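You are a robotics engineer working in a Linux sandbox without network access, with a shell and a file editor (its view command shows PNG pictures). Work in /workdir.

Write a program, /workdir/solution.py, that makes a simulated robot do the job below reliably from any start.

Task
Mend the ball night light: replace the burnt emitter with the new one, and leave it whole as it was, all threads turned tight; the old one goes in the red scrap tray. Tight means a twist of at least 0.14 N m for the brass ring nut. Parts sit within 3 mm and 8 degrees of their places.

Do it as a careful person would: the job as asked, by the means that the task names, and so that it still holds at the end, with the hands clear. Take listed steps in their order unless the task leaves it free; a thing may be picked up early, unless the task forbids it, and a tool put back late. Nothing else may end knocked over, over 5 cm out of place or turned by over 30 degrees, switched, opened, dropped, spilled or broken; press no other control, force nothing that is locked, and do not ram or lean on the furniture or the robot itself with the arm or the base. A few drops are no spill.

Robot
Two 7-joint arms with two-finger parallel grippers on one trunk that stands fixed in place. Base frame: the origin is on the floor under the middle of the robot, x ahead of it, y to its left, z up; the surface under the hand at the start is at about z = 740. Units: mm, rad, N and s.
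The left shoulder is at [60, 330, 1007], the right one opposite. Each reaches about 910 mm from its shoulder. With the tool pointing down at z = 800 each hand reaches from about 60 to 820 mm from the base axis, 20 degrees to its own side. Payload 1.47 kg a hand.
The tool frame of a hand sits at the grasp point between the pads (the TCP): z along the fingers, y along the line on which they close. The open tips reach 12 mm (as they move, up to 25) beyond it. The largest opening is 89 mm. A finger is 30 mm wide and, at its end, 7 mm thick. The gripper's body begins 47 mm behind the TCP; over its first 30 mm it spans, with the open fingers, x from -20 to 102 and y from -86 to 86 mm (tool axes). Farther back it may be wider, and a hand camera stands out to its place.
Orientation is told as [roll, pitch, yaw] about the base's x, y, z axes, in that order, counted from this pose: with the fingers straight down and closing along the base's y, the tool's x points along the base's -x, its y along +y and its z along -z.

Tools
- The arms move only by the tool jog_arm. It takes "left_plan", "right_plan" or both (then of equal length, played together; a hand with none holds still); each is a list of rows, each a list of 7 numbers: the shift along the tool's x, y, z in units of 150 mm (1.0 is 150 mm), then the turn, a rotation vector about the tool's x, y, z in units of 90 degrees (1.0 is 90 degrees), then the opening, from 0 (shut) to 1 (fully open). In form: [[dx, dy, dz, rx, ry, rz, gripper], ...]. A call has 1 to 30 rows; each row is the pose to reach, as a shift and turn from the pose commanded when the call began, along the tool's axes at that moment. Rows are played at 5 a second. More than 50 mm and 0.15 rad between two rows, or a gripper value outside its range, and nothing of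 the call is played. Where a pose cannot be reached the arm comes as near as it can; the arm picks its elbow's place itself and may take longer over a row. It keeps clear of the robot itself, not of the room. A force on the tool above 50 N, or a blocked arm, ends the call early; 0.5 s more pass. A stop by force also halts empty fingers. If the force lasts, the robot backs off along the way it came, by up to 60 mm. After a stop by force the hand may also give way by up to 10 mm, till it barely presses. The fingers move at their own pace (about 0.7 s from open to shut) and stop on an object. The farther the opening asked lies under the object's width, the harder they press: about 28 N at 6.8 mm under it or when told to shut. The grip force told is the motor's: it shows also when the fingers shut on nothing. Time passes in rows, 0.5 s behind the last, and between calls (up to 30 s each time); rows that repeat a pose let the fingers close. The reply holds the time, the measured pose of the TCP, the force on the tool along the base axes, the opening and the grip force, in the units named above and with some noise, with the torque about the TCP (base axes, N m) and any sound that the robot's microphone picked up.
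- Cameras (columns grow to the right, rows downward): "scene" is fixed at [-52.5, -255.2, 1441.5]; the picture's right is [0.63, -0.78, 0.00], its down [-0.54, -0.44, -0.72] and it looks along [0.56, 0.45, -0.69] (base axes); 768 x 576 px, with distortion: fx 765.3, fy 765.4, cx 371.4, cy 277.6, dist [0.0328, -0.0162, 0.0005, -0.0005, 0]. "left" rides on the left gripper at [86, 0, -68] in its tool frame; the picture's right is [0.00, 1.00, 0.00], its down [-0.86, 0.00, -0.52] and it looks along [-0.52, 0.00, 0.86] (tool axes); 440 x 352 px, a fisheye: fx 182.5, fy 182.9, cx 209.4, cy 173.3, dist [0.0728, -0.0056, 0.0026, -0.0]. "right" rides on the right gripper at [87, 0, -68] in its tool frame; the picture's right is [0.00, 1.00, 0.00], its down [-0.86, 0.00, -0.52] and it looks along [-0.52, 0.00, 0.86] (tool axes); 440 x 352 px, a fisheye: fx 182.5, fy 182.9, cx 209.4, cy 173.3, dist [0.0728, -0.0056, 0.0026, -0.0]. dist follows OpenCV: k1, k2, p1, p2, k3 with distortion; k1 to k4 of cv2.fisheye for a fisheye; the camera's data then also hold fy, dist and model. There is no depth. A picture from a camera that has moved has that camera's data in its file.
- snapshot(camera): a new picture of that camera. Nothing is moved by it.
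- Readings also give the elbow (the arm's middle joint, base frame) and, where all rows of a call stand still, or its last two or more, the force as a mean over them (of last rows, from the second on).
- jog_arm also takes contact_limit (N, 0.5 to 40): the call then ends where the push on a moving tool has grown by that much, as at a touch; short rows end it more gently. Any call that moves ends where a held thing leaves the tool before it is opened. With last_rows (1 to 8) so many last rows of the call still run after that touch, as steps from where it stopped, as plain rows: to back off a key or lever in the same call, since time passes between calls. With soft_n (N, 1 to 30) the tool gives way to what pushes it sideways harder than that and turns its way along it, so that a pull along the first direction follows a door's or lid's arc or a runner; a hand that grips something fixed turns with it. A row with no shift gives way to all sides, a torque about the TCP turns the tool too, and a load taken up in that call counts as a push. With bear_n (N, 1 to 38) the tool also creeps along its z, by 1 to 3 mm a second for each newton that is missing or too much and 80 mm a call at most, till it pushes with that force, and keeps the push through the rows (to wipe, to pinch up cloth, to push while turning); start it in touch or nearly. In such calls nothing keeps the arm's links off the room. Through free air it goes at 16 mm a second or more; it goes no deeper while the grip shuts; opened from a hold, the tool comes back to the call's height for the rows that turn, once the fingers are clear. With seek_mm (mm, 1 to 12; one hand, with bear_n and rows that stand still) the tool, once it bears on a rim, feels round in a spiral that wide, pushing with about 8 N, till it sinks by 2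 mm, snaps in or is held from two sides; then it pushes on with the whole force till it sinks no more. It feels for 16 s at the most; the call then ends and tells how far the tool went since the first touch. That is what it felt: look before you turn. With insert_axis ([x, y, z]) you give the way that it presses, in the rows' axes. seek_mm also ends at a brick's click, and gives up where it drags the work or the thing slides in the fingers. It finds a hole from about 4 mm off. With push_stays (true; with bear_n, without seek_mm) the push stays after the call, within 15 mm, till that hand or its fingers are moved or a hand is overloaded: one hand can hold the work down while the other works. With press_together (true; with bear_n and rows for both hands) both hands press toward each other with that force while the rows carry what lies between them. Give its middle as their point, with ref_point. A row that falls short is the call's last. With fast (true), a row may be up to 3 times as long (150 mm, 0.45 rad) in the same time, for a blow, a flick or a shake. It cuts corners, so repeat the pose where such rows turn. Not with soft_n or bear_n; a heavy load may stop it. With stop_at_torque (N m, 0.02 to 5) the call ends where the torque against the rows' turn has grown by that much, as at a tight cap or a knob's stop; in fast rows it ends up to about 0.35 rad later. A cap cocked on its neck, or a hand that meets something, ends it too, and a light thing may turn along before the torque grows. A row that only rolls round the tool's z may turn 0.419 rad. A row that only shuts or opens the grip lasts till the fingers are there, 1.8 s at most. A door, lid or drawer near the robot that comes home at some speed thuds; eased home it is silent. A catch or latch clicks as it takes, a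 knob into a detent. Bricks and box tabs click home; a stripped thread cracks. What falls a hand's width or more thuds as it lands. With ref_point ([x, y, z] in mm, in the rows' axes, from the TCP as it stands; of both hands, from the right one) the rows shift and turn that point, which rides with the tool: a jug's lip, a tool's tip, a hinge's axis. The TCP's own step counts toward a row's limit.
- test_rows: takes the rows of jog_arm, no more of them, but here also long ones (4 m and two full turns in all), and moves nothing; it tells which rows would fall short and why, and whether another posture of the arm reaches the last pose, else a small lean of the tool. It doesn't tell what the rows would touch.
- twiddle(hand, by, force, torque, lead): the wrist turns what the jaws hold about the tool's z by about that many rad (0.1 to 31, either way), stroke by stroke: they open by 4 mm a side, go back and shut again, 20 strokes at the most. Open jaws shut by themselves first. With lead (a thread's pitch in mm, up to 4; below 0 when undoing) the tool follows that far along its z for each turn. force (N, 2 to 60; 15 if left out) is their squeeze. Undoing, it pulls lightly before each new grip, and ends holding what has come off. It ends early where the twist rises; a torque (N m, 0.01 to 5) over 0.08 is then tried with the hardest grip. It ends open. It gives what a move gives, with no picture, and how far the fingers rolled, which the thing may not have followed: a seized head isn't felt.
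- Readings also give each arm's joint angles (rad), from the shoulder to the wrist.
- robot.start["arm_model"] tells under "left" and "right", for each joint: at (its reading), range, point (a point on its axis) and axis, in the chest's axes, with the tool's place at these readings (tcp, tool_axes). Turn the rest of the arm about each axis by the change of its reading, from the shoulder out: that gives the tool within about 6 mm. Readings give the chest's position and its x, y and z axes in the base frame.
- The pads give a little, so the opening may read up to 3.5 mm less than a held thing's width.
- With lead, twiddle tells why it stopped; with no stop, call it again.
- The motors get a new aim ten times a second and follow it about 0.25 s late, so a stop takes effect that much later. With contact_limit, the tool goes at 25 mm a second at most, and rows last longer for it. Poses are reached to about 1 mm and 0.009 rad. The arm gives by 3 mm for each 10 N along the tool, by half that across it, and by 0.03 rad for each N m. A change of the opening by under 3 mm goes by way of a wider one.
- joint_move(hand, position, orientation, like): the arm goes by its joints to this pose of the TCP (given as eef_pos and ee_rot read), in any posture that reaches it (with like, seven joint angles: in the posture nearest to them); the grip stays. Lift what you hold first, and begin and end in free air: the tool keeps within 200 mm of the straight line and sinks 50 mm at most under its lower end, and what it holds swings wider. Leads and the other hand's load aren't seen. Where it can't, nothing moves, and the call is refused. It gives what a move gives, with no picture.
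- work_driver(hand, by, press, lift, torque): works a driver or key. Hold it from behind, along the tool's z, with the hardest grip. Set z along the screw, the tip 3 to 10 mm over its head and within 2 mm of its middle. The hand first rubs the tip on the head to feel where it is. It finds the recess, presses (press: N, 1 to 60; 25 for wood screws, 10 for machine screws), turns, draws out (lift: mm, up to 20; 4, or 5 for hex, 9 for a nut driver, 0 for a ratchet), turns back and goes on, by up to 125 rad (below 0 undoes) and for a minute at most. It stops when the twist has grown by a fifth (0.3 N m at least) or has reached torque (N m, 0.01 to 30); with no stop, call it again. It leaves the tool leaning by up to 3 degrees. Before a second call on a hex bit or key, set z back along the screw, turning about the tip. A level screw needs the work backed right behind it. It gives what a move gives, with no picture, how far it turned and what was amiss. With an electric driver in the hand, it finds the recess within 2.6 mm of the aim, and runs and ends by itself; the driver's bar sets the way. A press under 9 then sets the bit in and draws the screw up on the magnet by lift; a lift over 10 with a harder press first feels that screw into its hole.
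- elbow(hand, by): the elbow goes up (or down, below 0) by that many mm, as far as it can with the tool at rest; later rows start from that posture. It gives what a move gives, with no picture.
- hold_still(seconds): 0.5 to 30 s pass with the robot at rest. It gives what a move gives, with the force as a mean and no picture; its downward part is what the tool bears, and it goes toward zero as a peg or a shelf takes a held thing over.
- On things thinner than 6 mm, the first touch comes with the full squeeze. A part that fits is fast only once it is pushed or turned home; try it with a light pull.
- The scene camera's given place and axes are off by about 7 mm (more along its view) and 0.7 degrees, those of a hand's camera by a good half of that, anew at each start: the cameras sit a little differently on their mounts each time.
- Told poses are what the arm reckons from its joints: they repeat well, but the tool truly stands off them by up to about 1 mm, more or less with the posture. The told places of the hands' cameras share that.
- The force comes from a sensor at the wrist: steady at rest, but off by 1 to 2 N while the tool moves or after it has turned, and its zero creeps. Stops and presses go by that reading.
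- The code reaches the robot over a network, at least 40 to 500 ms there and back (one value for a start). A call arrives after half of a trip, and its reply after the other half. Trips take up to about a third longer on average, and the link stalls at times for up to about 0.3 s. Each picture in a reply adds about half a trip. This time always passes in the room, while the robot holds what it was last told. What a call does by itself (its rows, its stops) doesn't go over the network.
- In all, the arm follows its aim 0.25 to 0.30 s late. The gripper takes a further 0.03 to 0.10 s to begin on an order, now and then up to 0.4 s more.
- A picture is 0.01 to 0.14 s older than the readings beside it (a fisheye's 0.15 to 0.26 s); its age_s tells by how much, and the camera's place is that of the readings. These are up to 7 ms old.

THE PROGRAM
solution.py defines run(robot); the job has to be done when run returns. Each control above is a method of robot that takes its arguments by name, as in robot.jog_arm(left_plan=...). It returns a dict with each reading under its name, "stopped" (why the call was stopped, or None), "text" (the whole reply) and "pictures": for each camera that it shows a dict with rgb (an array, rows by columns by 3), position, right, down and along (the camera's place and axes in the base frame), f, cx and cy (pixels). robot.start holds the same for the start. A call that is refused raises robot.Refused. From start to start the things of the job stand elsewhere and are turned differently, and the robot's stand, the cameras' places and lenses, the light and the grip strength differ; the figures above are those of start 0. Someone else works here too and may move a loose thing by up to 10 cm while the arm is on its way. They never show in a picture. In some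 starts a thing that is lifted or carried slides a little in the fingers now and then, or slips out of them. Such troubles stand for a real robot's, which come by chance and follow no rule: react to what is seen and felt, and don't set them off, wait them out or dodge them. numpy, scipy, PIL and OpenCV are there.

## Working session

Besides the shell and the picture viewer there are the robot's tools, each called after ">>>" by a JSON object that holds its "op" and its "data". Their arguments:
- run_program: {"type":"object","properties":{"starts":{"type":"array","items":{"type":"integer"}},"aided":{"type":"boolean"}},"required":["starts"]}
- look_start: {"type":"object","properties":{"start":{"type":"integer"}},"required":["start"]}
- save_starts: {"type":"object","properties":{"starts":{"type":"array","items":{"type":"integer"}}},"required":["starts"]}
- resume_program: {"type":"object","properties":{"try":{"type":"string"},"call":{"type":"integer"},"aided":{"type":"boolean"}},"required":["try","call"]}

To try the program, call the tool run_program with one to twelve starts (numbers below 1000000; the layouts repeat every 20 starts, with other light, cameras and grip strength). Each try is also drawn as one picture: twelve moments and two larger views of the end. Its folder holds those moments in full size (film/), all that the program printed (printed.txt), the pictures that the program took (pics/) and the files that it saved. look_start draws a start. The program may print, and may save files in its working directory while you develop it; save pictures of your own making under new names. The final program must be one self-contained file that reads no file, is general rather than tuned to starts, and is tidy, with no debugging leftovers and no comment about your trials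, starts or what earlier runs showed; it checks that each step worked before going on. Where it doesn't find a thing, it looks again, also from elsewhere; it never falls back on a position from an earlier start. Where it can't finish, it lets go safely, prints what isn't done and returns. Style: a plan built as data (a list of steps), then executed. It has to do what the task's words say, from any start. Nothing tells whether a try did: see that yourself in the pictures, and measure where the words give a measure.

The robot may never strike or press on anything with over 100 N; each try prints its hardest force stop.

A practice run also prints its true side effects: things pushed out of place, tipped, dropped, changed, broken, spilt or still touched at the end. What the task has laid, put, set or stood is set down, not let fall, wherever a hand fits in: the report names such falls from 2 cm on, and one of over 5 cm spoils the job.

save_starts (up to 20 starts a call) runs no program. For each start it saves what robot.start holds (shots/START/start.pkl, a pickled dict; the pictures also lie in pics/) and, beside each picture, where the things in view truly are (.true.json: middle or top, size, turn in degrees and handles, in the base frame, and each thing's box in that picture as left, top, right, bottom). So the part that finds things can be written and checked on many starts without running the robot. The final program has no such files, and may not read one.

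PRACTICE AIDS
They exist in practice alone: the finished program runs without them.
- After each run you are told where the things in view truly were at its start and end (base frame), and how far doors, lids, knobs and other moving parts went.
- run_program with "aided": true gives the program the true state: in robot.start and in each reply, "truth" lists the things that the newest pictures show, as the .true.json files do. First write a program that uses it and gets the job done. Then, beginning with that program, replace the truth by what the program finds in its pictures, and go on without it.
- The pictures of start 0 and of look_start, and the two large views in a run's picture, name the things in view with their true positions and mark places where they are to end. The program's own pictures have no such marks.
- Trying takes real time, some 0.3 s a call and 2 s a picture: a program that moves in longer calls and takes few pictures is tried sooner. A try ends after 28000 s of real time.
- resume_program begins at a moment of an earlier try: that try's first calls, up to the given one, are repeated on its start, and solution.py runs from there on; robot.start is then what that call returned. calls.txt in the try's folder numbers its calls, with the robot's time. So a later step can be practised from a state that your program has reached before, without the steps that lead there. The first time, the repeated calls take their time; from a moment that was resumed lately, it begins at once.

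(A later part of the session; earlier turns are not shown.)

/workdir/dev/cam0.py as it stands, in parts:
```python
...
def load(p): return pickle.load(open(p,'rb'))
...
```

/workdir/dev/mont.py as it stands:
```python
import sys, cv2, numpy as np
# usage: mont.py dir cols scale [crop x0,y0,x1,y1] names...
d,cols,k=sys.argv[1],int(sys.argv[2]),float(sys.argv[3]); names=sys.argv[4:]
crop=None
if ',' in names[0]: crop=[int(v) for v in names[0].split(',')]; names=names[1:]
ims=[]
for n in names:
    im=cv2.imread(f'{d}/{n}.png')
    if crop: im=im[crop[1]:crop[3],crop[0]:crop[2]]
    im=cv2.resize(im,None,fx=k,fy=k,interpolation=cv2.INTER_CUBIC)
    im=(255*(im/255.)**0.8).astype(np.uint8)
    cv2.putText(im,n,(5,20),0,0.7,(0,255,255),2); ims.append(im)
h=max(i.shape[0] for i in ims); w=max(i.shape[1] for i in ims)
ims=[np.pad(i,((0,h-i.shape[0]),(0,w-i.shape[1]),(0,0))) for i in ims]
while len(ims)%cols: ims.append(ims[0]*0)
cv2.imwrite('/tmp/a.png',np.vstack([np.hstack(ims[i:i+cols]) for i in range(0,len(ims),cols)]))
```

>>> {"op": "run_program", "data": {"starts": [21,22,23,24,28,32,34,36], "aided": true}}

```text
start 21: the program ran to its end; ended at 52 s after 45 calls; force stops 0; side effects: none; picture: runs/016_start21/film.png
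truly, at the start (base frame, mm): night light foot middle [350.0, 53.0, 770.0], turned -104.0 degrees; silver reflector middle [350.0, 53.0, 803.0], turned -104.0 degrees; new emitter middle [352.0, -175.0, 755.0], turned 156.0 degrees; brass ring nut middle [350.0, 53.0, 783.0], turned -104.0 degrees; night light ball middle [350.0, 53.0, 834.0], turned -104.0 degrees; red scrap tray top [507.0, -18.0, 752.0], turned 89.0 degrees; green project board middle [404.0, 12.0, 748.0], turned -84.0 degrees; red scrap tray middle [507.0, -18.0, 759.0], turned 89.0 degrees; night light leaflet middle [719.0, -3.0, 873.0], turned -99.0 degrees
truly, at the end (base frame, mm): night light foot middle [350.0, 53.0, 770.0], turned -104.0 degrees; silver reflector middle [350.0, 53.0, 803.0], turned -104.0 degrees; new emitter middle [326.0, 234.0, 755.0], turned -164.0 degrees; brass ring nut middle [350.0, 53.0, 783.0], turned -104.0 degrees; night light ball middle [325.0, 158.0, 768.0], turned -104.0 degrees; red scrap tray top [507.0, -18.0, 752.0], turned 89.0 degrees; green project board middle [404.0, 12.0, 748.0], turned -84.0 degrees; red scrap tray middle [507.0, -18.0, 759.0], turned 89.0 degrees
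5
29 go l t 34.0 [352.3, -174.7, 864.9] [-0.002, -0.005, 0.249] F [-0.1, 0.3, 0.0] T [-0.05, -0.01, -0.02] w 39.6 g 0.1 j7 -2.171 
     err [ 0.3  0.3 -0.1] elbow [70.0, 123.0, 1221.0] psi-j7 0.33
30 go l t 35.3 [352.5, -173.6, 813.2] [0.0, -0.003, 0.249] F [-0.4, 0.5, 0.5] T [-0.07, -0.05, -0.02] w 39.6 g 0.0 j7 -2.21 
     err [0.5 1.4 0.2] elbow [73.0, 106.9, 1204.0] psi-j7 0.37
   TRUE new emitter [352.0, -175.0, 755.0] [24.0, 24.0, 15.0] yaw 156.0 tilt 0 [748.0, 763.0]
32 go l t 37.2 [351.6, -174.6, 813.3] [-0.002, -0.005, 0.249] F [0.0, 0.4, 0.2] T [-0.07, 0.01, -0.02] w 39.6 g 0.0 j7 -2.208 
     err [-0.4  0.4  0.3] elbow [72.1, 107.0, 1203.9] psi-j7 0.37
33 go l t 38.9 [351.6, -174.7, 775.6] [0.0, -0.005, 0.249] F [-0.1, 0.5, 0.2] T [-0.09, -0.01, -0.01] w 39.6 g 0.0 j7 -2.227 
     err [-0.4  0.3 -0.4] elbow [76.9, 94.8, 1189.0] psi-j7 0.39
35 grip l t 40.2 [351.5, -174.7, 775.8] [-0.002, -0.005, 0.249] F [0.2, 0.5, 0.4] T [-0.08, 0.02, -0.01] w 24.1 g 11.7 j7 -2.227 
37 go l t 42.0 [351.5, -175.5, 865.2] [-0.002, -0.005, 0.249] F [0.1, 0.2, 0.1] T [-0.04, 0.01, -0.02] w 24.1 g 11.6 j7 -2.169 
     err [-0.5 -0.5  0.2] elbow [69.9, 123.0, 1221.0] psi-j7 0.33
   TRUE new emitter [352.0, -175.0, 845.0] [24.0, 24.0, 15.0] yaw 156.0 tilt 0 [838.0, 853.0]
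39 go l t 45.2 [325.0, 233.0, 864.3] [-0.002, -0.003, 0.95] F [-0.3, 0.2, 0.2] T [0.0, -0.06, -0.01] w 24.1 g 11.7 j7 -1.274 
     err [ 0.   0.  -0.7] elbow [40.0, 519.1, 1236.0] psi-j7 -0.57
40 go l t 46.7 [325.3, 233.2, 783.1] [0.0, 0.002, 0.95] F [-0.2, 0.2, 0.2] T [-0.02, -0.03, -0.01] w 24.1 g 11.6 j7 -1.26 
     err [0.3 0.2 0.1] elbow [88.0, 458.0, 1274.0] psi-j7 -0.58
   TRUE new emitter [326.0, 234.0, 763.0] [24.0, 24.0, 15.0] yaw -164.0 tilt 0 [756.0, 771.0]
42 go l t 49.1 [325.0, 233.2, 774.8] [0.0, 0.0, 0.95] F [0.2, 0.3, -0.1] T [-0.03, 0.03, 0.0] w 24.1 g 11.1 j7 -1.264 ['stopped in row 8 (left hand): the force on the tool changed ']
     err [0.  0.2 0. ] elbow [94.8, 446.0, 1279.1] psi-j7 -0.58
43 grip l t 50.2 [325.1, 233.2, 774.8] [0.0, 0.0, 0.95] F [0.2, 0.0, -0.1] T [0.0, 0.02, 0.0] w 40.0 g 0.1 j7 -1.264 
44 go l t 51.5 [325.4, 232.8, 839.9] [0.0, 0.0, 0.95] F [-0.1, 0.2, -0.5] T [-0.03, -0.02, 0.0] w 40.0 g 0.1 j7 -1.278 
     err [ 0.4 -0.2 -0.1] elbow [49.1, 504.9, 1247.9] psi-j7 -0.56
   TRUE new emitter [326.0, 234.0, 755.0] [24.0, 24.0, 15.0] yaw -164.0 tilt 0 [748.0, 763.0]
   TRUE night light ball [325.0, 158.0, 768.0] [40.0, 40.0, 39.0] yaw -104.0 tilt 0 [748.0, 787.0]

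start 22: the program ran to its end; ended at 55 s after 46 calls; force stops 0; side effects: none; picture: runs/016_start22/film.png
truly, at the start (base frame, mm): night light foot middle [446.0, 211.0, 770.0], turned -69.0 degrees; silver reflector middle [446.0, 211.0, 803.0], turned -69.0 degrees; new emitter middle [427.0, -29.0, 755.0], turned 56.0 degrees; brass ring nut middle [446.0, 211.0, 783.0], turned -69.0 degrees; night light ball middle [446.0, 211.0, 834.0], turned -69.0 degrees; red scrap tray top [488.0, 90.0, 752.0], turned 174.0 degrees; red scrap tray middle [488.0, 90.0, 759.0], turned 174.0 degrees; green project board middle [457.0, 146.0, 748.0], turned -94.0 degrees; night light leaflet middle [765.0, 195.0, 873.0], turned -83.0 degrees
truly, at the end (base frame, mm): night light foot middle [446.0, 211.0, 770.0], turned -69.0 degrees; silver reflector middle [446.0, 211.0, 803.0], turned -69.0 degrees; new emitter middle [420.0, 391.0, 755.0], turned 110.0 degrees; brass ring nut middle [446.0, 211.0, 783.0], turned -69.0 degrees; night light ball middle [421.0, 316.0, 768.0], turned -69.0 degrees; red scrap tray top [488.0, 90.0, 752.0], turned 174.0 degrees; green project board middle [457.0, 146.0, 748.0], turned -94.0 degrees; red scrap tray middle [488.0, 90.0, 759.0], turned 174.0 degrees; night light leaflet middle [765.0, 195.0, 873.0], turned -83.0 degrees
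rm so far: 54 N', 'stops so far: 1']
     err [ 0.7 -0.4  0.7] elbow [204.0, 260.0, 1258.0] psi-j7 -0.2
34 go l t 42.9 [427.0, -29.8, 775.6] [0.001, 0.0, 0.524] F [-0.6, 0.3, -0.4] T [-0.05, -0.07, -0.01] w 40.1 g 0.1 j7 -1.602 ['hardest press of base, trunk or arm so far: 54 N', 'stops so far: 1']
     err [ 0.  -0.8 -0.4] elbow [221.8, 251.1, 1244.2] psi-j7 -0.24
36 grip l t 44.5 [427.1, -29.7, 775.8] [0.001, 0.0, 0.524] F [-0.3, 0.3, -0.4] T [-0.06, -0.03, -0.01] w 23.5 g 16.2 j7 -1.602 ['hardest press of base, trunk or arm so far: 54 N', 'stops so far: 1']
38 go l t 45.9 [427.0, -29.3, 865.2] [0.001, 0.0, 0.524] F [-0.2, 0.4, -0.9] T [-0.08, -0.01, -0.02] w 23.5 g 16.4 j7 -1.695 ['hardest press of base, trunk or arm so far: 54 N', 'stops so far: 1']
     err [ 0.  -0.3  0.2] elbow [181.0, 270.0, 1272.0] psi-j7 -0.15
   TRUE new emitter [427.0, -29.0, 846.0] [24.0, 24.0, 15.0] yaw 56.0 tilt 2 [838.0, 854.0]
40 go l t 48.8 [421.3, 391.0, 864.8] [0.0, 0.002, 1.469] F [0.4, -0.5, 0.4] T [0.08, 0.03, 0.0] w 23.5 g 16.9 j7 -1.861 ['hardest press of base, trunk or arm so far: 54 N', 'stops so far: 1']
     err [ 0.3  0.  -0.2] elbow [57.9, 325.0, 1304.8] psi-j7 0.02
41 go l t 50.2 [421.2, 390.1, 782.9] [0.0, 0.002, 1.468] F [0.6, 0.0, 0.3] T [0.01, 0.07, 0.0] w 23.5 g 16.4 j7 -1.838 ['hardest press of base, trunk or arm so far: 54 N', 'stops so far: 1']
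     err [ 0.2 -0.9 -0.1] elbow [123.1, 341.0, 1298.0] psi-j7 -0.0
   TRUE new emitter [421.0, 391.0, 764.0] [24.0, 24.0, 15.0] yaw 110.0 tilt 2 [756.0, 771.0]
43 go l t 52.4 [420.9, 390.3, 774.7] [0.0, 0.002, 1.468] F [-0.1, 0.1, 0.1] T [-0.01, -0.02, 0.0] w 23.5 g 16.5 j7 -1.834 ['hardest press of base, trunk or arm so far: 54 N', 'stops so far: 1', 'stopped in row 8 (left hand): the force on the tool changed ']
     err [-0.1 -0.7  0. ] elbow [130.0, 342.8, 1296.0] psi-j7 -0.01
44 grip l t 53.3 [420.9, 390.3, 774.7] [0.0, 0.002, 1.468] F [0.0, 0.0, 0.0] T [0.0, 0.01, 0.0] w 39.6 g 0.1 j7 -1.834 ['hardest press of base, trunk or arm so far: 54 N', 'stops so far: 1']
45 go l t 54.5 [421.2, 390.9, 840.0] [0.0, 0.002, 1.468] F [-0.3, 0.1, 0.1] T [-0.01, -0.03, 0.0] w 39.6 g 0.0 j7 -1.857 ['hardest press of base, trunk or arm so far: 54 N', 'stops so far: 1']
     err [ 0.2 -0.1  0. ] elbow [75.1, 328.9, 1304.0] psi-j7 0.02
   TRUE new emitter [420.0, 391.0, 755.0] [24.0, 24.0, 15.0] yaw 110.0 tilt 0 [748.0, 763.0]
   TRUE night light ball [421.0, 316.0, 768.0] [40.0, 40.0, 39.0] yaw -69.0 tilt 0 [748.0, 787.0]

start 23: the program ran to its end; ended at 51 s after 45 calls; force stops 0; side effects: none; picture: runs/016_start23/film.png
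truly, at the start (base frame, mm): night light foot middle [393.0, 108.0, 770.0], turned -53.0 degrees; silver reflector middle [393.0, 108.0, 803.0], turned -53.0 degrees; new emitter middle [521.0, 58.0, 755.0], turned 55.0 degrees; brass ring nut middle [393.0, 108.0, 783.0], turned -53.0 degrees; night light ball middle [393.0, 108.0, 834.0], turned -53.0 degrees; red scrap tray top [480.0, -36.0, 752.0], turned 123.0 degrees; red scrap tray middle [480.0, -36.0, 759.0], turned 123.0 degrees; green project board middle [445.0, 137.0, 748.0], turned -87.0 degrees; night light leaflet middle [737.0, 33.0, 873.0], turned -82.0 degrees
truly, at the end (base frame, mm): night light foot middle [393.0, 108.0, 770.0], turned -53.0 degrees; silver reflector middle [393.0, 108.0, 803.0], turned -53.0 degrees; new emitter middle [368.0, 288.0, 755.0], turned 77.0 degrees; brass ring nut middle [393.0, 108.0, 783.0], turned -53.0 degrees; night light ball middle [368.0, 212.0, 768.0], turned -53.0 degrees; red scrap tray top [480.0, -36.0, 752.0], turned 123.0 degrees; green project board middle [445.0, 137.0, 748.0], turned -87.0 degrees; red scrap tray middle [480.0, -36.0, 759.0], turned 123.0 degrees; night light leaflet middle [737.0, 33.0, 873.0], turned -82.0 degrees
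so far: 1']
     err [-0.6 -0.2 -0.6] elbow [191.9, 225.0, 1252.1] psi-j7 0.09
   TRUE new emitter [521.0, 58.0, 755.0] [24.0, 24.0, 15.0] yaw 55.0 tilt 0 [748.0, 763.0]
32 go l t 36.9 [520.5, 57.8, 812.5] [0.002, 0.0, 0.766] F [0.2, 0.1, -0.3] T [-0.01, 0.02, 0.01] w 39.1 g 0.0 j7 -1.932 ['stops so far: 1']
     err [-0.5 -0.2 -0.5] elbow [191.9, 225.1, 1252.9] psi-j7 0.09
33 go l t 38.6 [520.5, 57.6, 775.6] [0.002, 0.0, 0.766] F [-0.1, 0.2, 0.0] T [-0.03, -0.02, 0.01] w 39.1 g 0.2 j7 -1.962 ['stops so far: 1']
     err [-0.5 -0.4 -0.4] elbow [204.0, 211.8, 1239.0] psi-j7 0.12
35 grip l t 39.9 [520.4, 57.8, 774.8] [0.002, 0.0, 0.766] F [0.0, 0.3, -0.1] T [-0.04, -0.01, 0.01] w 23.6 g 14.6 j7 -1.962 ['stops so far: 1']
37 go l t 41.7 [520.4, 58.0, 864.5] [0.002, 0.0, 0.766] F [0.1, 0.1, -0.4] T [-0.02, 0.01, 0.01] w 23.6 g 14.0 j7 -1.913 ['stops so far: 1']
     err [-0.6  0.  -0.5] elbow [174.0, 239.0, 1266.0] psi-j7 0.07
   TRUE new emitter [521.0, 58.0, 846.0] [24.0, 24.0, 15.0] yaw 55.0 tilt 2 [838.0, 853.0]
39 go l t 44.0 [366.9, 287.6, 864.3] [0.002, 0.0, 1.162] F [0.0, -0.1, 0.0] T [0.03, -0.02, 0.01] w 23.6 g 14.1 j7 -1.651 ['the right forearm leant on something, up to 10 N', 'stops so far: 1']
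     err [-1.1 -0.4 -0.7] elbow [4.9, 390.0, 1292.9] psi-j7 -0.19
40 go l t 45.5 [367.8, 287.7, 782.2] [0.004, 0.0, 1.16] F [0.3, -0.3, -0.2] T [0.04, 0.03, 0.01] w 23.6 g 13.6 j7 -1.733 ['stops so far: 1']
     err [-0.2 -0.3 -0.8] elbow [79.0, 348.0, 1303.9] psi-j7 -0.11
   TRUE new emitter [368.0, 288.0, 763.0] [24.0, 24.0, 15.0] yaw 77.0 tilt 2 [756.0, 771.0]
42 go l t 48.0 [367.5, 287.4, 774.2] [0.004, 0.0, 1.16] F [-0.1, -0.5, 0.5] T [0.05, -0.04, 0.01] w 23.6 g 13.8 j7 -1.752 ['the right forearm leant on something, up to 4 N', 'stops so far: 1', 'stopped in row 8 (left hand): the force on the tool changed ']
     err [-0.5 -0.6  0. ] elbow [87.9, 342.0, 1303.0] psi-j7 -0.09
43 grip l t 49.1 [367.5, 287.5, 774.1] [0.004, 0.0, 1.16] F [0.1, -0.2, 0.2] T [0.03, 0.01, 0.0] w 39.6 g 0.1 j7 -1.754 ['stops so far: 1']
44 go l t 50.4 [367.5, 287.3, 840.1] [0.002, 0.0, 1.16] F [0.0, 0.4, -0.1] T [-0.04, 0.0, -0.01] w 39.6 g 0.1 j7 -1.665 ['the right forearm leant on something, up to 6 N', 'stops so far: 1']
     err [-0.5 -0.7  0.1] elbow [24.0, 380.1, 1297.8] psi-j7 -0.18
   TRUE new emitter [368.0, 288.0, 755.0] [24.0, 24.0, 15.0] yaw 77.0 tilt 0 [748.0, 763.0]
   TRUE night light ball [368.0, 212.0, 768.0] [40.0, 40.0, 39.0] yaw -53.0 tilt 0 [748.0, 787.0]

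start 24: the program ran to its end; ended at 60 s after 45 calls; force stops 0; side effects: none; picture: runs/016_start24/film.png
truly, at the start (base frame, mm): night light foot middle [425.0, 117.0, 770.0], turned -43.0 degrees; silver reflector middle [425.0, 117.0, 803.0], turned -43.0 degrees; new emitter middle [537.0, 48.0, 755.0], turned -34.0 degrees; brass ring nut middle [425.0, 117.0, 783.0], turned -43.0 degrees; night light ball middle [425.0, 117.0, 834.0], turned -43.0 degrees; red scrap tray top [359.0, -143.0, 752.0], turned -19.0 degrees; red scrap tray middle [359.0, -143.0, 759.0], turned -19.0 degrees; green project board middle [444.0, 79.0, 748.0], turned -89.0 degrees; night light leaflet middle [732.0, 38.0, 873.0], turned -79.0 degrees
truly, at the end (base frame, mm): night light foot middle [425.0, 117.0, 770.0], turned -43.0 degrees; silver reflector middle [425.0, 117.0, 803.0], turned -43.0 degrees; new emitter middle [400.0, 297.0, 755.0], turned -9.0 degrees; brass ring nut middle [425.0, 117.0, 783.0], turned -43.0 degrees; night light ball middle [400.0, 223.0, 768.0], turned -43.0 degrees; red scrap tray top [359.0, -143.0, 752.0], turned -19.0 degrees; green project board middle [444.0, 79.0, 748.0], turned -89.0 degrees; night light leaflet middle [732.0, 38.0, 873.0], turned -79.0 degrees
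ow [54.0, 357.9, 1303.1] psi-j7 -0.09
29 go l t 40.1 [537.0, 47.6, 865.2] [0.002, 0.0, 0.77] F [0.2, 0.3, 0.1] T [-0.06, 0.02, -0.01] w 39.2 g 0.1 j7 -1.911 
     err [ 0.  -0.4  0.2] elbow [185.9, 230.2, 1257.0] psi-j7 0.07
30 go l t 41.6 [536.2, 48.6, 812.2] [0.002, 0.0, 0.77] F [-0.2, 0.3, -0.1] T [-0.05, -0.02, -0.01] w 39.2 g 0.2 j7 -1.943 
     err [-0.8  0.6 -0.8] elbow [201.0, 215.0, 1243.0] psi-j7 0.1
   TRUE new emitter [537.0, 48.0, 755.0] [24.0, 24.0, 15.0] yaw -34.0 tilt 0 [748.0, 763.0]
32 go l t 43.1 [536.3, 48.2, 812.7] [0.0, -0.002, 0.77] F [-0.2, 0.1, 0.0] T [-0.02, -0.04, -0.01] w 39.6 g 0.0 j7 -1.943 
     err [-0.7  0.2 -0.3] elbow [199.8, 215.1, 1242.9] psi-j7 0.1
33 go l t 45.0 [536.8, 47.9, 775.9] [0.0, 0.0, 0.77] F [0.0, 0.1, 0.1] T [-0.03, 0.01, -0.01] w 39.2 g 0.0 j7 -1.955 
     err [-0.2 -0.1 -0.1] elbow [214.0, 206.1, 1230.0] psi-j7 0.11
35 grip l t 47.2 [536.8, 48.0, 776.1] [0.0, -0.002, 0.77] F [-0.1, 0.0, 0.0] T [-0.01, -0.02, -0.01] w 23.6 g 15.1 j7 -1.955 
37 go l t 49.4 [537.1, 48.2, 864.7] [0.0, 0.0, 0.77] F [0.0, 0.2, 0.2] T [-0.03, -0.01, 0.01] w 23.6 g 15.2 j7 -1.913 
     err [ 0.1  0.2 -0.3] elbow [186.1, 231.0, 1258.1] psi-j7 0.07
   TRUE new emitter [537.0, 48.0, 844.0] [24.0, 24.0, 15.0] yaw -34.0 tilt 0 [837.0, 852.0]
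39 go l t 52.4 [399.4, 296.4, 864.3] [0.002, -0.007, 1.2] F [0.0, -0.3, -0.1] T [0.05, -0.02, 0.01] w 23.6 g 15.5 j7 -1.681 
     err [-0.6 -0.6 -0.7] elbow [36.1, 374.0, 1300.2] psi-j7 -0.16
40 go l t 54.0 [400.0, 297.9, 782.6] [0.0, 0.0, 1.201] F [0.2, 0.0, 0.0] T [0.01, -0.01, 0.01] w 23.6 g 14.9 j7 -1.817 
     err [ 0.   0.9 -0.4] elbow [104.1, 331.0, 1301.1] psi-j7 -0.02
   TRUE new emitter [400.0, 297.0, 762.0] [24.0, 24.0, 15.0] yaw -9.0 tilt 0 [755.0, 770.0]
42 go l t 56.9 [399.9, 296.9, 775.5] [0.0, 0.0, 1.201] F [0.0, -0.1, 0.0] T [0.01, 0.01, 0.01] w 23.6 g 14.7 j7 -1.838 ['stopped in row 7 (left hand): the force on the tool changed ']
     err [-0.1 -0.1  0. ] elbow [110.9, 326.1, 1299.9] psi-j7 -0.0
43 grip l t 58.1 [399.9, 296.9, 775.5] [0.0, 0.0, 1.201] F [0.1, 0.0, 0.0] T [0.0, 0.01, 0.0] w 39.6 g 0.1 j7 -1.838 
44 go l t 59.6 [399.3, 297.0, 839.8] [0.0, 0.0, 1.201] F [0.1, 0.0, -0.2] T [0.0, 0.02, -0.01] w 39.6 g 0.0 j7 -1.71 
     err [-0.7  0.  -0.2] elbow [53.1, 363.9, 1303.0] psi-j7 -0.13
   TRUE new emitter [400.0, 297.0, 755.0] [24.0, 24.0, 15.0] yaw -9.0 tilt 0 [748.0, 763.0]
   TRUE night light ball [400.0, 223.0, 768.0] [40.0, 40.0, 39.0] yaw -43.0 tilt 0 [748.0, 787.0]

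start 28: the program ran to its end; ended at 61 s after 45 calls; force stops 0; side effects: none; picture: runs/016_start28/film.png
truly, at the start (base frame, mm): night light foot middle [501.0, 27.0, 770.0], turned -113.0 degrees; silver reflector middle [501.0, 27.0, 803.0], turned -113.0 degrees; new emitter middle [281.0, -39.0, 747.0], turned 59.0 degrees; brass ring nut middle [501.0, 27.0, 783.0], turned -113.0 degrees; night light ball middle [501.0, 27.0, 834.0], turned -113.0 degrees; red scrap tray top [401.0, -133.0, 752.0], turned -35.0 degrees; red scrap tray middle [401.0, -133.0, 759.0], turned -35.0 degrees; green project board middle [447.0, 79.0, 748.0], turned -92.0 degrees; night light leaflet middle [735.0, 99.0, 873.0], turned -79.0 degrees
truly, at the end (base frame, mm): night light foot middle [501.0, 27.0, 770.0], turned -113.0 degrees; silver reflector middle [501.0, 27.0, 803.0], turned -113.0 degrees; new emitter middle [476.0, 207.0, 755.0], turned 101.0 degrees; brass ring nut middle [501.0, 27.0, 783.0], turned -113.0 degrees; night light ball middle [476.0, 131.0, 768.0], turned -113.0 degrees; red scrap tray top [401.0, -133.0, 752.0], turned -35.0 degrees; green project board middle [447.0, 79.0, 748.0], turned -92.0 degrees; night light leaflet middle [735.0, 99.0, 873.0], turned -79.0 degrees; red scrap tray middle [401.0, -133.0, 759.0], turned -35.0 degrees
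-j7 -0.0
30 go l t 41.0 [280.7, -39.4, 805.2] [-0.002, 0.0, 0.269] F [-0.1, 0.2, 0.1] T [-0.03, -0.01, 0.0] w 40.0 g 0.1 j7 -1.906 ['stops so far: 1']
     err [-0.3 -0.4  0.2] elbow [96.1, 241.2, 1289.3] psi-j7 0.06
   TRUE new emitter [281.0, -39.0, 747.0] [24.0, 24.0, 15.0] yaw 59.0 tilt 0 [740.0, 755.0]
32 go l t 42.8 [281.0, -39.4, 805.4] [-0.002, 0.0, 0.269] F [-0.2, 0.4, 0.1] T [-0.05, -0.03, 0.0] w 40.0 g 0.1 j7 -1.906 ['stops so far: 1']
     err [ 0.  -0.4  0.4] elbow [96.1, 241.2, 1289.3] psi-j7 0.06
33 go l t 44.7 [280.8, -39.4, 768.1] [-0.002, 0.0, 0.269] F [-0.2, 0.3, -0.1] T [-0.04, -0.02, 0.0] w 40.0 g 0.1 j7 -1.953 ['stops so far: 1']
     err [-0.2 -0.4  0.1] elbow [103.1, 214.1, 1278.2] psi-j7 0.11
35 grip l t 47.4 [280.8, -39.4, 768.1] [-0.002, 0.0, 0.269] F [-0.1, 0.2, -0.3] T [-0.02, -0.01, 0.0] w 24.0 g 17.1 j7 -1.953 ['stops so far: 1']
37 go l t 49.7 [280.4, -39.1, 865.8] [-0.002, 0.0, 0.269] F [-0.1, 0.1, -0.3] T [-0.02, -0.02, 0.0] w 24.0 g 17.0 j7 -1.843 ['stops so far: 1']
     err [-0.6 -0.1  0.8] elbow [88.1, 281.2, 1299.1] psi-j7 0.0
   TRUE new emitter [281.0, -39.0, 845.0] [24.0, 24.0, 15.0] yaw 58.0 tilt 1 [838.0, 853.0]
39 go l t 52.8 [476.1, 207.2, 865.2] [0.002, -0.007, 1.014] F [0.2, -0.1, -0.3] T [0.01, 0.03, -0.01] w 24.0 g 16.4 j7 -1.852 ['stops so far: 1']
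     err [0.1 0.2 0.2] elbow [116.0, 307.1, 1297.9] psi-j7 0.01
40 go l t 54.6 [475.6, 206.9, 783.0] [0.0, 0.002, 1.014] F [0.2, 0.0, -0.2] T [-0.01, 0.03, -0.01] w 24.0 g 16.5 j7 -2.059 ['stops so far: 1']
     err [-0.4 -0.1  0. ] elbow [155.1, 251.8, 1278.0] psi-j7 0.22
   TRUE new emitter [476.0, 207.0, 763.0] [24.0, 24.0, 15.0] yaw 101.0 tilt 1 [755.0, 770.0]
42 go l t 57.5 [475.9, 207.0, 775.7] [0.0, 0.002, 1.012] F [0.2, 0.0, 0.3] T [0.02, 0.02, 0.0] w 24.0 g 16.6 j7 -2.079 ['stops so far: 1', 'stopped in row 8 (left hand): the force on the tool changed ']
     err [-0.1  0.   0. ] elbow [160.0, 248.1, 1274.9] psi-j7 0.24
43 grip l t 58.9 [475.8, 207.0, 775.7] [0.0, 0.002, 1.012] F [-0.1, -0.1, 0.1] T [0.02, -0.01, 0.01] w 40.0 g 0.1 j7 -2.079 ['stops so far: 1']
44 go l t 60.4 [475.8, 206.9, 839.8] [0.0, 0.002, 1.012] F [-0.1, 0.1, -0.3] T [-0.01, 0.0, 0.0] w 40.0 g 0.2 j7 -1.918 ['stops so far: 1']
     err [-0.2 -0.1 -0.2] elbow [126.8, 291.0, 1293.8] psi-j7 0.08
   TRUE new emitter [476.0, 207.0, 755.0] [24.0, 24.0, 15.0] yaw 101.0 tilt 0 [748.0, 763.0]
   TRUE night light ball [476.0, 131.0, 768.0] [40.0, 40.0, 39.0] yaw -113.0 tilt 0 [748.0, 787.0]

start 32: the program crashed; ended at 0 s after 0 calls; force stops 0; side effects: none; picture: runs/016_start32/film.png
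truly, at the start (base frame, mm): night light foot middle [708.0, 33.0, 770.0], turned -128.0 degrees; silver reflector middle [708.0, 33.0, 803.0], turned -128.0 degrees; new emitter middle [582.0, -75.0, 751.0], turned 117.0 degrees; brass ring nut middle [708.0, 33.0, 783.0], turned -128.0 degrees; night light ball middle [708.0, 33.0, 834.0], turned -128.0 degrees; red scrap tray top [700.0, -170.0, 752.0], turned 89.0 degrees; red scrap tray middle [700.0, -170.0, 759.0], turned 89.0 degrees
truly, at the end (base frame, mm): night light foot middle [708.0, 33.0, 770.0], turned -128.0 degrees; silver reflector middle [708.0, 33.0, 803.0], turned -128.0 degrees; new emitter middle [582.0, -75.0, 751.0], turned 117.0 degrees; brass ring nut middle [708.0, 33.0, 783.0], turned -128.0 degrees; night light ball middle [708.0, 33.0, 834.0], turned -128.0 degrees; red scrap tray top [700.0, -170.0, 752.0], turned 89.0 degrees; red scrap tray middle [700.0, -170.0, 759.0], turned 89.0 degrees
Traceback (most recent call last):
  File "solution.py", line 86, in run
    f=np.array(c.T['night light foot']['centre'][:2]); E=c.T['new emitter']; e=np.array(E['centre'][:2]); ez=max(740,E['foot_top_z'][0]); b=np.array(c.T['green project board']['centre'][:2])
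                                                                                                                                                     ~~~^^^^^^^^^^^^^^^^^^^^^^^
KeyError: 'green project board'

start 34: the program ran to its end; ended at 63 s after 45 calls; force stops 0; side effects: none; picture: runs/016_start34/film.png
truly, at the start (base frame, mm): night light foot middle [371.0, 16.0, 770.0], turned -112.0 degrees; silver reflector middle [371.0, 16.0, 803.0], turned -112.0 degrees; new emitter middle [243.0, -191.0, 747.0], turned 16.0 degrees; brass ring nut middle [371.0, 16.0, 783.0], turned -112.0 degrees; night light ball middle [371.0, 16.0, 834.0], turned -112.0 degrees; red scrap tray top [521.0, -29.0, 752.0], turned -46.0 degrees; green project board middle [412.0, 8.0, 748.0], turned -90.0 degrees; red scrap tray middle [521.0, -29.0, 759.0], turned -46.0 degrees; night light leaflet middle [723.0, -46.0, 873.0], turned -87.0 degrees
truly, at the end (base frame, mm): night light foot middle [371.0, 16.0, 770.0], turned -112.0 degrees; silver reflector middle [372.0, 16.0, 803.0], turned -113.0 degrees; new emitter middle [346.0, 196.0, 755.0], turned 61.0 degrees; brass ring nut middle [371.0, 16.0, 783.0], turned -112.0 degrees; night light ball middle [347.0, 121.0, 768.0], turned -113.0 degrees; red scrap tray top [521.0, -29.0, 752.0], turned -46.0 degrees; green project board middle [412.0, 8.0, 748.0], turned -90.0 degrees; red scrap tray middle [521.0, -29.0, 759.0], turned -46.0 degrees; night light leaflet middle [723.0, -46.0, 873.0], turned -87.0 degrees
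j7 -0.28
29 go l t 41.0 [242.3, -191.9, 864.7] [0.0, 0.004, 0.065] F [0.4, -0.3, 0.1] T [0.03, 0.04, -0.01] w 40.3 g 0.1 j7 -2.059 
     err [-0.7 -0.9 -0.3] elbow [54.9, 158.9, 1251.0] psi-j7 0.22
30 go l t 42.5 [243.0, -190.8, 804.9] [0.001, 0.004, 0.065] F [0.3, 0.0, 0.4] T [-0.01, 0.03, -0.01] w 40.3 g 0.1 j7 -2.101 
     err [ 0.   0.2 -0.1] elbow [58.1, 136.0, 1232.9] psi-j7 0.26
   TRUE new emitter [243.0, -191.0, 747.0] [24.0, 24.0, 15.0] yaw 16.0 tilt 0 [740.0, 755.0]
32 go l t 44.2 [242.9, -191.0, 805.2] [0.002, 0.004, 0.063] F [0.3, 0.2, 0.1] T [-0.04, 0.04, 0.0] w 40.3 g 0.1 j7 -2.101 
     err [-0.1  0.   0.2] elbow [58.1, 136.0, 1232.9] psi-j7 0.26
33 go l t 46.1 [243.1, -191.6, 767.7] [0.002, 0.004, 0.063] F [0.2, 0.5, 0.1] T [-0.07, 0.03, 0.0] w 40.3 g 0.1 j7 -2.142 
     err [ 0.1 -0.6 -0.3] elbow [57.1, 119.1, 1217.0] psi-j7 0.3
35 grip l t 48.3 [243.0, -191.6, 767.8] [0.002, 0.004, 0.063] F [0.2, 0.2, 0.2] T [-0.03, 0.03, 0.0] w 23.8 g 13.6 j7 -2.142 
37 go l t 50.5 [243.1, -191.1, 865.2] [0.002, 0.004, 0.063] F [0.1, 0.2, 0.1] T [-0.02, 0.0, -0.01] w 23.8 g 14.0 j7 -2.061 
     err [ 0.1 -0.1  0.2] elbow [55.9, 159.9, 1251.0] psi-j7 0.22
   TRUE new emitter [243.0, -192.0, 845.0] [24.0, 24.0, 15.0] yaw 15.0 tilt 1 [837.0, 852.0]
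39 go l t 54.5 [345.5, 195.6, 864.6] [0.002, 0.002, 0.858] F [0.1, 0.5, 0.1] T [-0.08, 0.01, 0.0] w 23.8 g 13.3 j7 -1.419 
     err [-0.5 -0.4 -0.4] elbow [65.0, 462.2, 1274.0] psi-j7 -0.42
40 go l t 56.2 [345.5, 195.8, 782.8] [0.0, 0.001, 0.857] F [-0.1, 0.0, 0.1] T [0.0, -0.02, 0.0] w 23.8 g 13.3 j7 -1.534 
     err [-0.5 -0.2 -0.2] elbow [104.0, 377.0, 1298.1] psi-j7 -0.31
   TRUE new emitter [346.0, 195.0, 762.0] [24.0, 24.0, 15.0] yaw 61.0 tilt 1 [755.0, 770.0]
42 go l t 59.1 [345.6, 196.3, 775.9] [0.002, 0.001, 0.857] F [0.3, 0.1, -0.1] T [-0.02, 0.04, 0.0] w 23.8 g 13.9 j7 -1.571 ['stopped in row 7 (left hand): the force on the tool changed ']
     err [-0.4  0.3  0. ] elbow [106.8, 365.0, 1299.2] psi-j7 -0.27
43 grip l t 60.4 [345.6, 196.1, 775.9] [0.002, 0.001, 0.857] F [0.1, 0.0, -0.2] T [0.0, 0.01, -0.01] w 39.6 g 0.1 j7 -1.571 
44 go l t 62.0 [345.4, 195.9, 839.9] [0.0, 0.001, 0.857] F [-0.1, 0.3, -0.2] T [-0.02, 0.0, -0.01] w 39.6 g 0.0 j7 -1.44 
     err [-0.6 -0.1 -0.1] elbow [73.8, 442.8, 1281.9] psi-j7 -0.4
   TRUE new emitter [346.0, 196.0, 755.0] [24.0, 24.0, 15.0] yaw 61.0 tilt 0 [748.0, 763.0]
   TRUE night light ball [347.0, 121.0, 768.0] [40.0, 40.0, 39.0] yaw -113.0 tilt 0 [748.0, 787.0]

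start 36: the program ran to its end; ended at 46 s after 45 calls; force stops 0; side effects: none; picture: runs/016_start36/film.png
truly, at the start (base frame, mm): night light foot middle [533.0, 97.0, 770.0], turned -57.0 degrees; silver reflector middle [533.0, 97.0, 803.0], turned -57.0 degrees; new emitter middle [619.0, 4.0, 755.0], turned -93.0 degrees; brass ring nut middle [533.0, 97.0, 783.0], turned -57.0 degrees; night light ball middle [533.0, 97.0, 834.0], turned -57.0 degrees; red scrap tray top [559.0, -110.0, 752.0], turned -32.0 degrees; red scrap tray middle [559.0, -110.0, 759.0], turned -32.0 degrees; green project board middle [570.0, 90.0, 748.0], turned -85.0 degrees
truly, at the end (base frame, mm): night light foot middle [533.0, 97.0, 770.0], turned -57.0 degrees; silver reflector middle [533.0, 97.0, 803.0], turned -58.0 degrees; new emitter middle [509.0, 277.0, 755.0], turned -69.0 degrees; brass ring nut middle [533.0, 97.0, 783.0], turned -57.0 degrees; night light ball middle [508.0, 202.0, 768.0], turned -57.0 degrees; red scrap tray top [559.0, -110.0, 752.0], turned -32.0 degrees; green project board middle [570.0, 90.0, 748.0], turned -85.0 degrees; red scrap tray middle [559.0, -110.0, 759.0], turned -32.0 degrees
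', 'stops so far: 1']
     err [-0.2  0.5  0.2] elbow [245.9, 168.1, 1174.0] psi-j7 0.17
33 go l t 33.2 [618.6, 3.7, 776.3] [0.003, 0.002, 0.775] F [-0.3, -0.2, 0.2] T [0.02, -0.03, 0.0] w 40.0 g 0.1 j7 -2.018 ['the right forearm leant on something, up to 11 N', 'stops so far: 1']
     err [-0.4 -0.3  0.3] elbow [254.1, 163.1, 1160.1] psi-j7 0.18
35 grip l t 34.3 [618.5, 4.3, 776.0] [0.003, 0.002, 0.775] F [-0.1, 0.1, 0.2] T [-0.01, 0.0, 0.0] w 24.0 g 20.3 j7 -2.019 ['the right forearm leant on something, up to 11 N', 'stops so far: 1']
37 go l t 35.9 [618.8, 4.0, 864.7] [0.003, 0.002, 0.775] F [-0.2, -0.2, 0.3] T [0.03, -0.03, 0.01] w 24.0 g 20.3 j7 -1.998 ['the right forearm leant on something, up to 12 N', 'stops so far: 1']
     err [-0.2  0.  -0.3] elbow [238.1, 175.9, 1188.9] psi-j7 0.16
   TRUE new emitter [619.0, 4.0, 845.0] [24.0, 24.0, 15.0] yaw -92.0 tilt 1 [837.0, 852.0]
39 go l t 39.0 [508.6, 276.3, 865.2] [0.001, -0.003, 1.181] F [-0.3, 0.1, 0.0] T [-0.02, -0.04, 0.01] w 24.0 g 20.8 j7 -1.901 ['the right forearm leant on something, up to 17 N', 'stops so far: 1']
     err [ 0.6 -0.7  0.2] elbow [134.0, 303.0, 1294.1] psi-j7 0.06
40 go l t 40.4 [508.1, 276.9, 783.1] [0.001, -0.003, 1.181] F [-0.3, -0.4, -0.3] T [0.06, -0.03, 0.01] w 24.0 g 20.5 j7 -2.068 ['the right forearm leant on something, up to 14 N', 'stops so far: 1']
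     err [ 0.1 -0.1  0.1] elbow [178.0, 263.1, 1271.9] psi-j7 0.23
   TRUE new emitter [509.0, 277.0, 763.0] [24.0, 24.0, 15.0] yaw -69.0 tilt 1 [756.0, 771.0]
42 go l t 42.8 [508.5, 277.2, 775.6] [0.001, -0.003, 1.181] F [-0.3, 0.3, 0.8] T [-0.03, -0.02, 0.01] w 24.0 g 20.2 j7 -2.084 ['the right forearm leant on something, up to 14 N', 'stops so far: 1', 'stopped in row 8 (left hand): the force on the tool changed ']
     err [0.5 0.2 0. ] elbow [183.1, 259.9, 1269.0] psi-j7 0.24
43 grip l t 44.6 [508.0, 276.3, 775.3] [0.001, -0.002, 1.181] F [-0.2, 0.2, 0.4] T [-0.02, -0.02, 0.01] w 40.0 g 0.1 j7 -2.082 ['the right forearm leant on something, up to 11 N', 'stops so far: 1']
44 go l t 45.8 [507.1, 277.1, 839.8] [0.001, -0.003, 1.183] F [-0.4, 0.0, 0.0] T [-0.01, -0.05, -0.01] w 40.0 g 0.1 j7 -1.944 ['the right forearm leant on something, up to 14 N', 'stops so far: 1']
     err [-0.9  0.1 -0.2] elbow [145.0, 290.9, 1289.9] psi-j7 0.1
   TRUE new emitter [509.0, 277.0, 755.0] [24.0, 24.0, 15.0] yaw -69.0 tilt 0 [748.0, 763.0]
   TRUE night light ball [508.0, 202.0, 768.0] [40.0, 40.0, 39.0] yaw -57.0 tilt 0 [748.0, 787.0]
```

```bash
cd /workdir; ls runs
```

```text
002_start0
003_start0
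004_start0
005_start0
006_start0
007_start0
008_start0
009_start0
010_start0
011_start0
012_start0
013_start0
014_start0
015_start0
016_start21
016_start22
016_start23
016_start24
016_start28
016_start32
016_start34
016_start36
```

```bash
cd /workdir; for s in 21 22 23 24 28 34 36; do echo == $s; head -2 runs/016_start$s/printed.txt | cut -c1-330; done; python3 -c "
import pickle
for s in range(20):
    d=pickle.load(open(f'shots/{s}/start.pkl','rb')); print(s,d['left_elbow'],d['right_elbow'], d['pictures']['scene']['position'])
"
```

```text
== 21
1 go r t 2.3 [329.7, -340.9, 1220.4] [0.005, 0.002, -0.601] F [0.6, -0.6, -0.2] T [0.09, 0.11, -0.01] w 88.9 g 0.1 j7 -2.335 
     err [-0.3 -0.9  0.4] elbow [-37.9, -403.8, 1278.0] psi-j7 -0.24
== 22
1 go r t 3.7 [337.1, -317.1, 1211.3] [-0.003, -0.002, -0.565] F [-0.1, -0.3, 0.5] T [0.05, 0.0, 0.01] w 88.8 g 0.0 j7 -2.443 ['the right forearm leant on something, up to 63 N', 'hardest press of base, trunk or arm so far: 54 N', 'stops so far: 1', 'stopped in row 11 (right hand): the arm was blocked (forearm']
     err [0. 0. 0.] elbow [-42.1, -362.0, 1284.9] psi-j7 -0.05
== 23
1 go r t 2.0 [355.1, -213.2, 1157.6] [0.004, -0.001, -0.347] F [0.1, 0.0, 0.2] T [0.0, 0.01, 0.02] w 88.8 g 0.1 j7 -2.37 ['the right forearm leant on something, up to 24 N', 'stops so far: 1', 'stopped in row 7 (right hand): the arm was blocked; the comm']
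     err [0. 0. 0.] elbow [-19.1, -379.0, 1289.9] psi-j7 0.21
== 24
1 go r t 3.3 [330.4, -339.6, 1219.9] [-0.002, 0.0, -0.602] F [0.0, 0.1, 0.1] T [0.0, -0.03, -0.03] w 88.7 g 0.1 j7 -2.456 
     err [ 0.4  0.4 -0.1] elbow [-44.0, -363.9, 1283.9] psi-j7 -0.12
== 28
1 go r t 2.0 [424.3, -175.7, 1086.3] [0.005, -0.004, -0.089] F [0.0, -0.1, 0.0] T [0.02, 0.01, 0.0] w 88.8 g 0.0 j7 -2.553 ['the right forearm leant on something, up to 26 N', 'stops so far: 1', 'stopped in row 3 (right hand): the arm was blocked (forearm ']
     err [0. 0. 0.] elbow [45.0, -373.0, 1301.1] psi-j7 0.41
== 34
1 go r t 2.2 [328.8, -340.3, 1220.0] [0.002, 0.002, -0.601] F [-0.5, 0.3, -0.4] T [-0.04, -0.06, 0.0] w 88.9 g 0.0 j7 -2.206 
     err [-1.2 -0.3  0. ] elbow [-24.0, -441.9, 1270.0] psi-j7 -0.37
== 36
1 go r t 1.0 [366.9, -141.8, 1081.9] [-0.003, -0.003, -0.047] F [0.3, 0.4, 0.2] T [-0.07, 0.04, 0.01] w 88.8 g 0.1 j7 -2.468 ['the right forearm leant on something, up to 33 N', 'stops so far: 1', 'stopped in row 3 (right hand): the arm was blocked (forearm ']
     err [0. 0. 0.] elbow [18.1, -386.0, 1296.0] psi-j7 0.48
0 [117.0, 468.9, 1264.1] [78.9, -323.1, 1304.2] [ -52.5 -255.2 1441.5]
1 [57.0, 485.1, 1261.1] [35.0, -412.1, 1291.7] [ -50.3 -351.2 1434.9]
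2 [25.1, 279.9, 1298.1] [68.1, -320.0, 1303.9] [-149.2  894.6 1565.7]
3 [-18.9, 480.1, 1252.0] [87.8, -313.9, 1303.2] [  93.1  690.4 1370.7]
4 [166.0, 507.9, 1220.0] [39.0, -369.0, 1300.9] [  10.8  594.3 1471.2]
5 [31.9, 437.0, 1283.2] [89.9, -310.0, 1303.2] [ 180.6  -33.2 1648.5]
6 [59.0, 383.0, 1300.1] [41.2, -370.1, 1300.9] [ 110.3  -59.2 2033.3]
7 [22.2, 471.0, 1266.9] [49.8, -365.0, 1302.1] [  81.3 1024.6 1550.6]
8 [34.8, 440.1, 1282.9] [65.1, -366.1, 1301.8] [ 127.7 -108.7 1643.9]
9 [28.9, 465.2, 1269.9] [41.0, -370.0, 1301.1] [-213.7 1252.2 1713. ]
10 [18.2, 492.0, 1253.0] [93.9, -386.8, 1297.0] [  76.6  721.8 1208.6]
11 [5.8, 385.9, 1294.0] [78.0, -330.0, 1304.1] [ 225.   703.3 1323.2]
12 [60.9, 378.8, 1301.0] [70.0, -354.9, 1303.0] [ 384.2  615.8 1314.5]
13 [35.0, 467.0, 1270.1] [53.0, -337.2, 1304.0] [ 317.  1050.2 1534.3]
14 [14.9, 435.0, 1281.9] [121.1, -489.0, 1251.1] [  40.5  848.4 1571.4]
15 [19.1, 497.8, 1250.2] [75.0, -337.0, 1303.9] [ -17.6  203.4 2052.9]
16 [29.1, 427.9, 1285.9] [51.9, -342.9, 1303.8] [ 509.1  656.1 1396.2]
17 [62.9, 489.1, 1258.0] [75.9, -346.2, 1304.1] [  18.9 -198.6 2030.4]
18 [74.1, 505.0, 1247.0] [45.0, -357.1, 1302.9] [ 388.6 1060.5 1586.9]
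19 [61.7, 480.0, 1263.7] [122.0, -300.7, 1296.9] [-153.8  959.5 1224.3]
```

View /workdir/runs/016_start22/film.png

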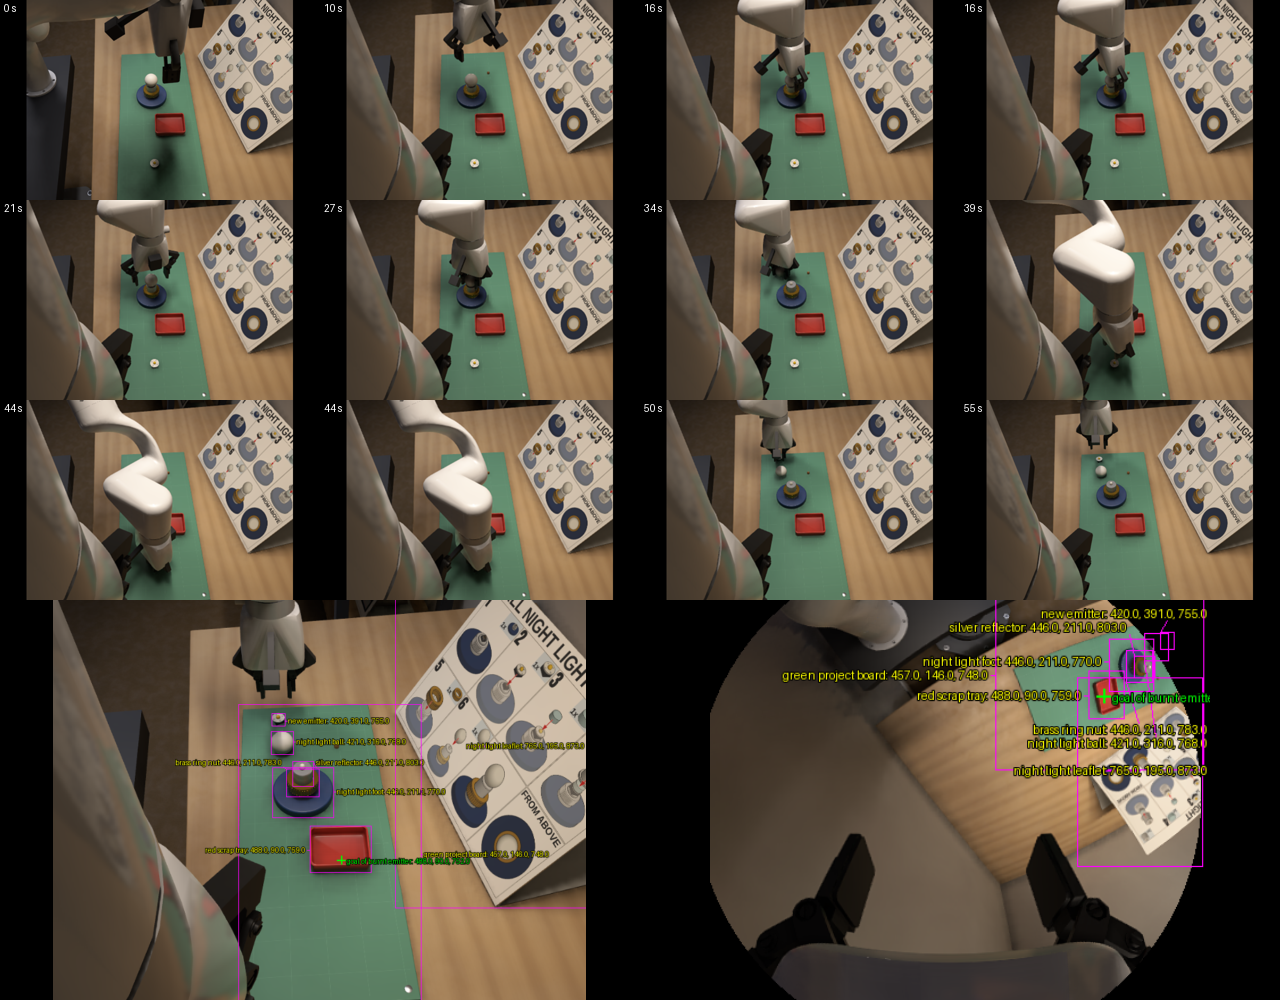

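```bash
cd /workdir
python3 dev/mont.py runs 5 0.9 $(for s in 21 23 28 34 36; do for n in s0 c0 c3 b3 e0; do echo 016_start$s/$n; done; done)
```

```text
(no output)
```

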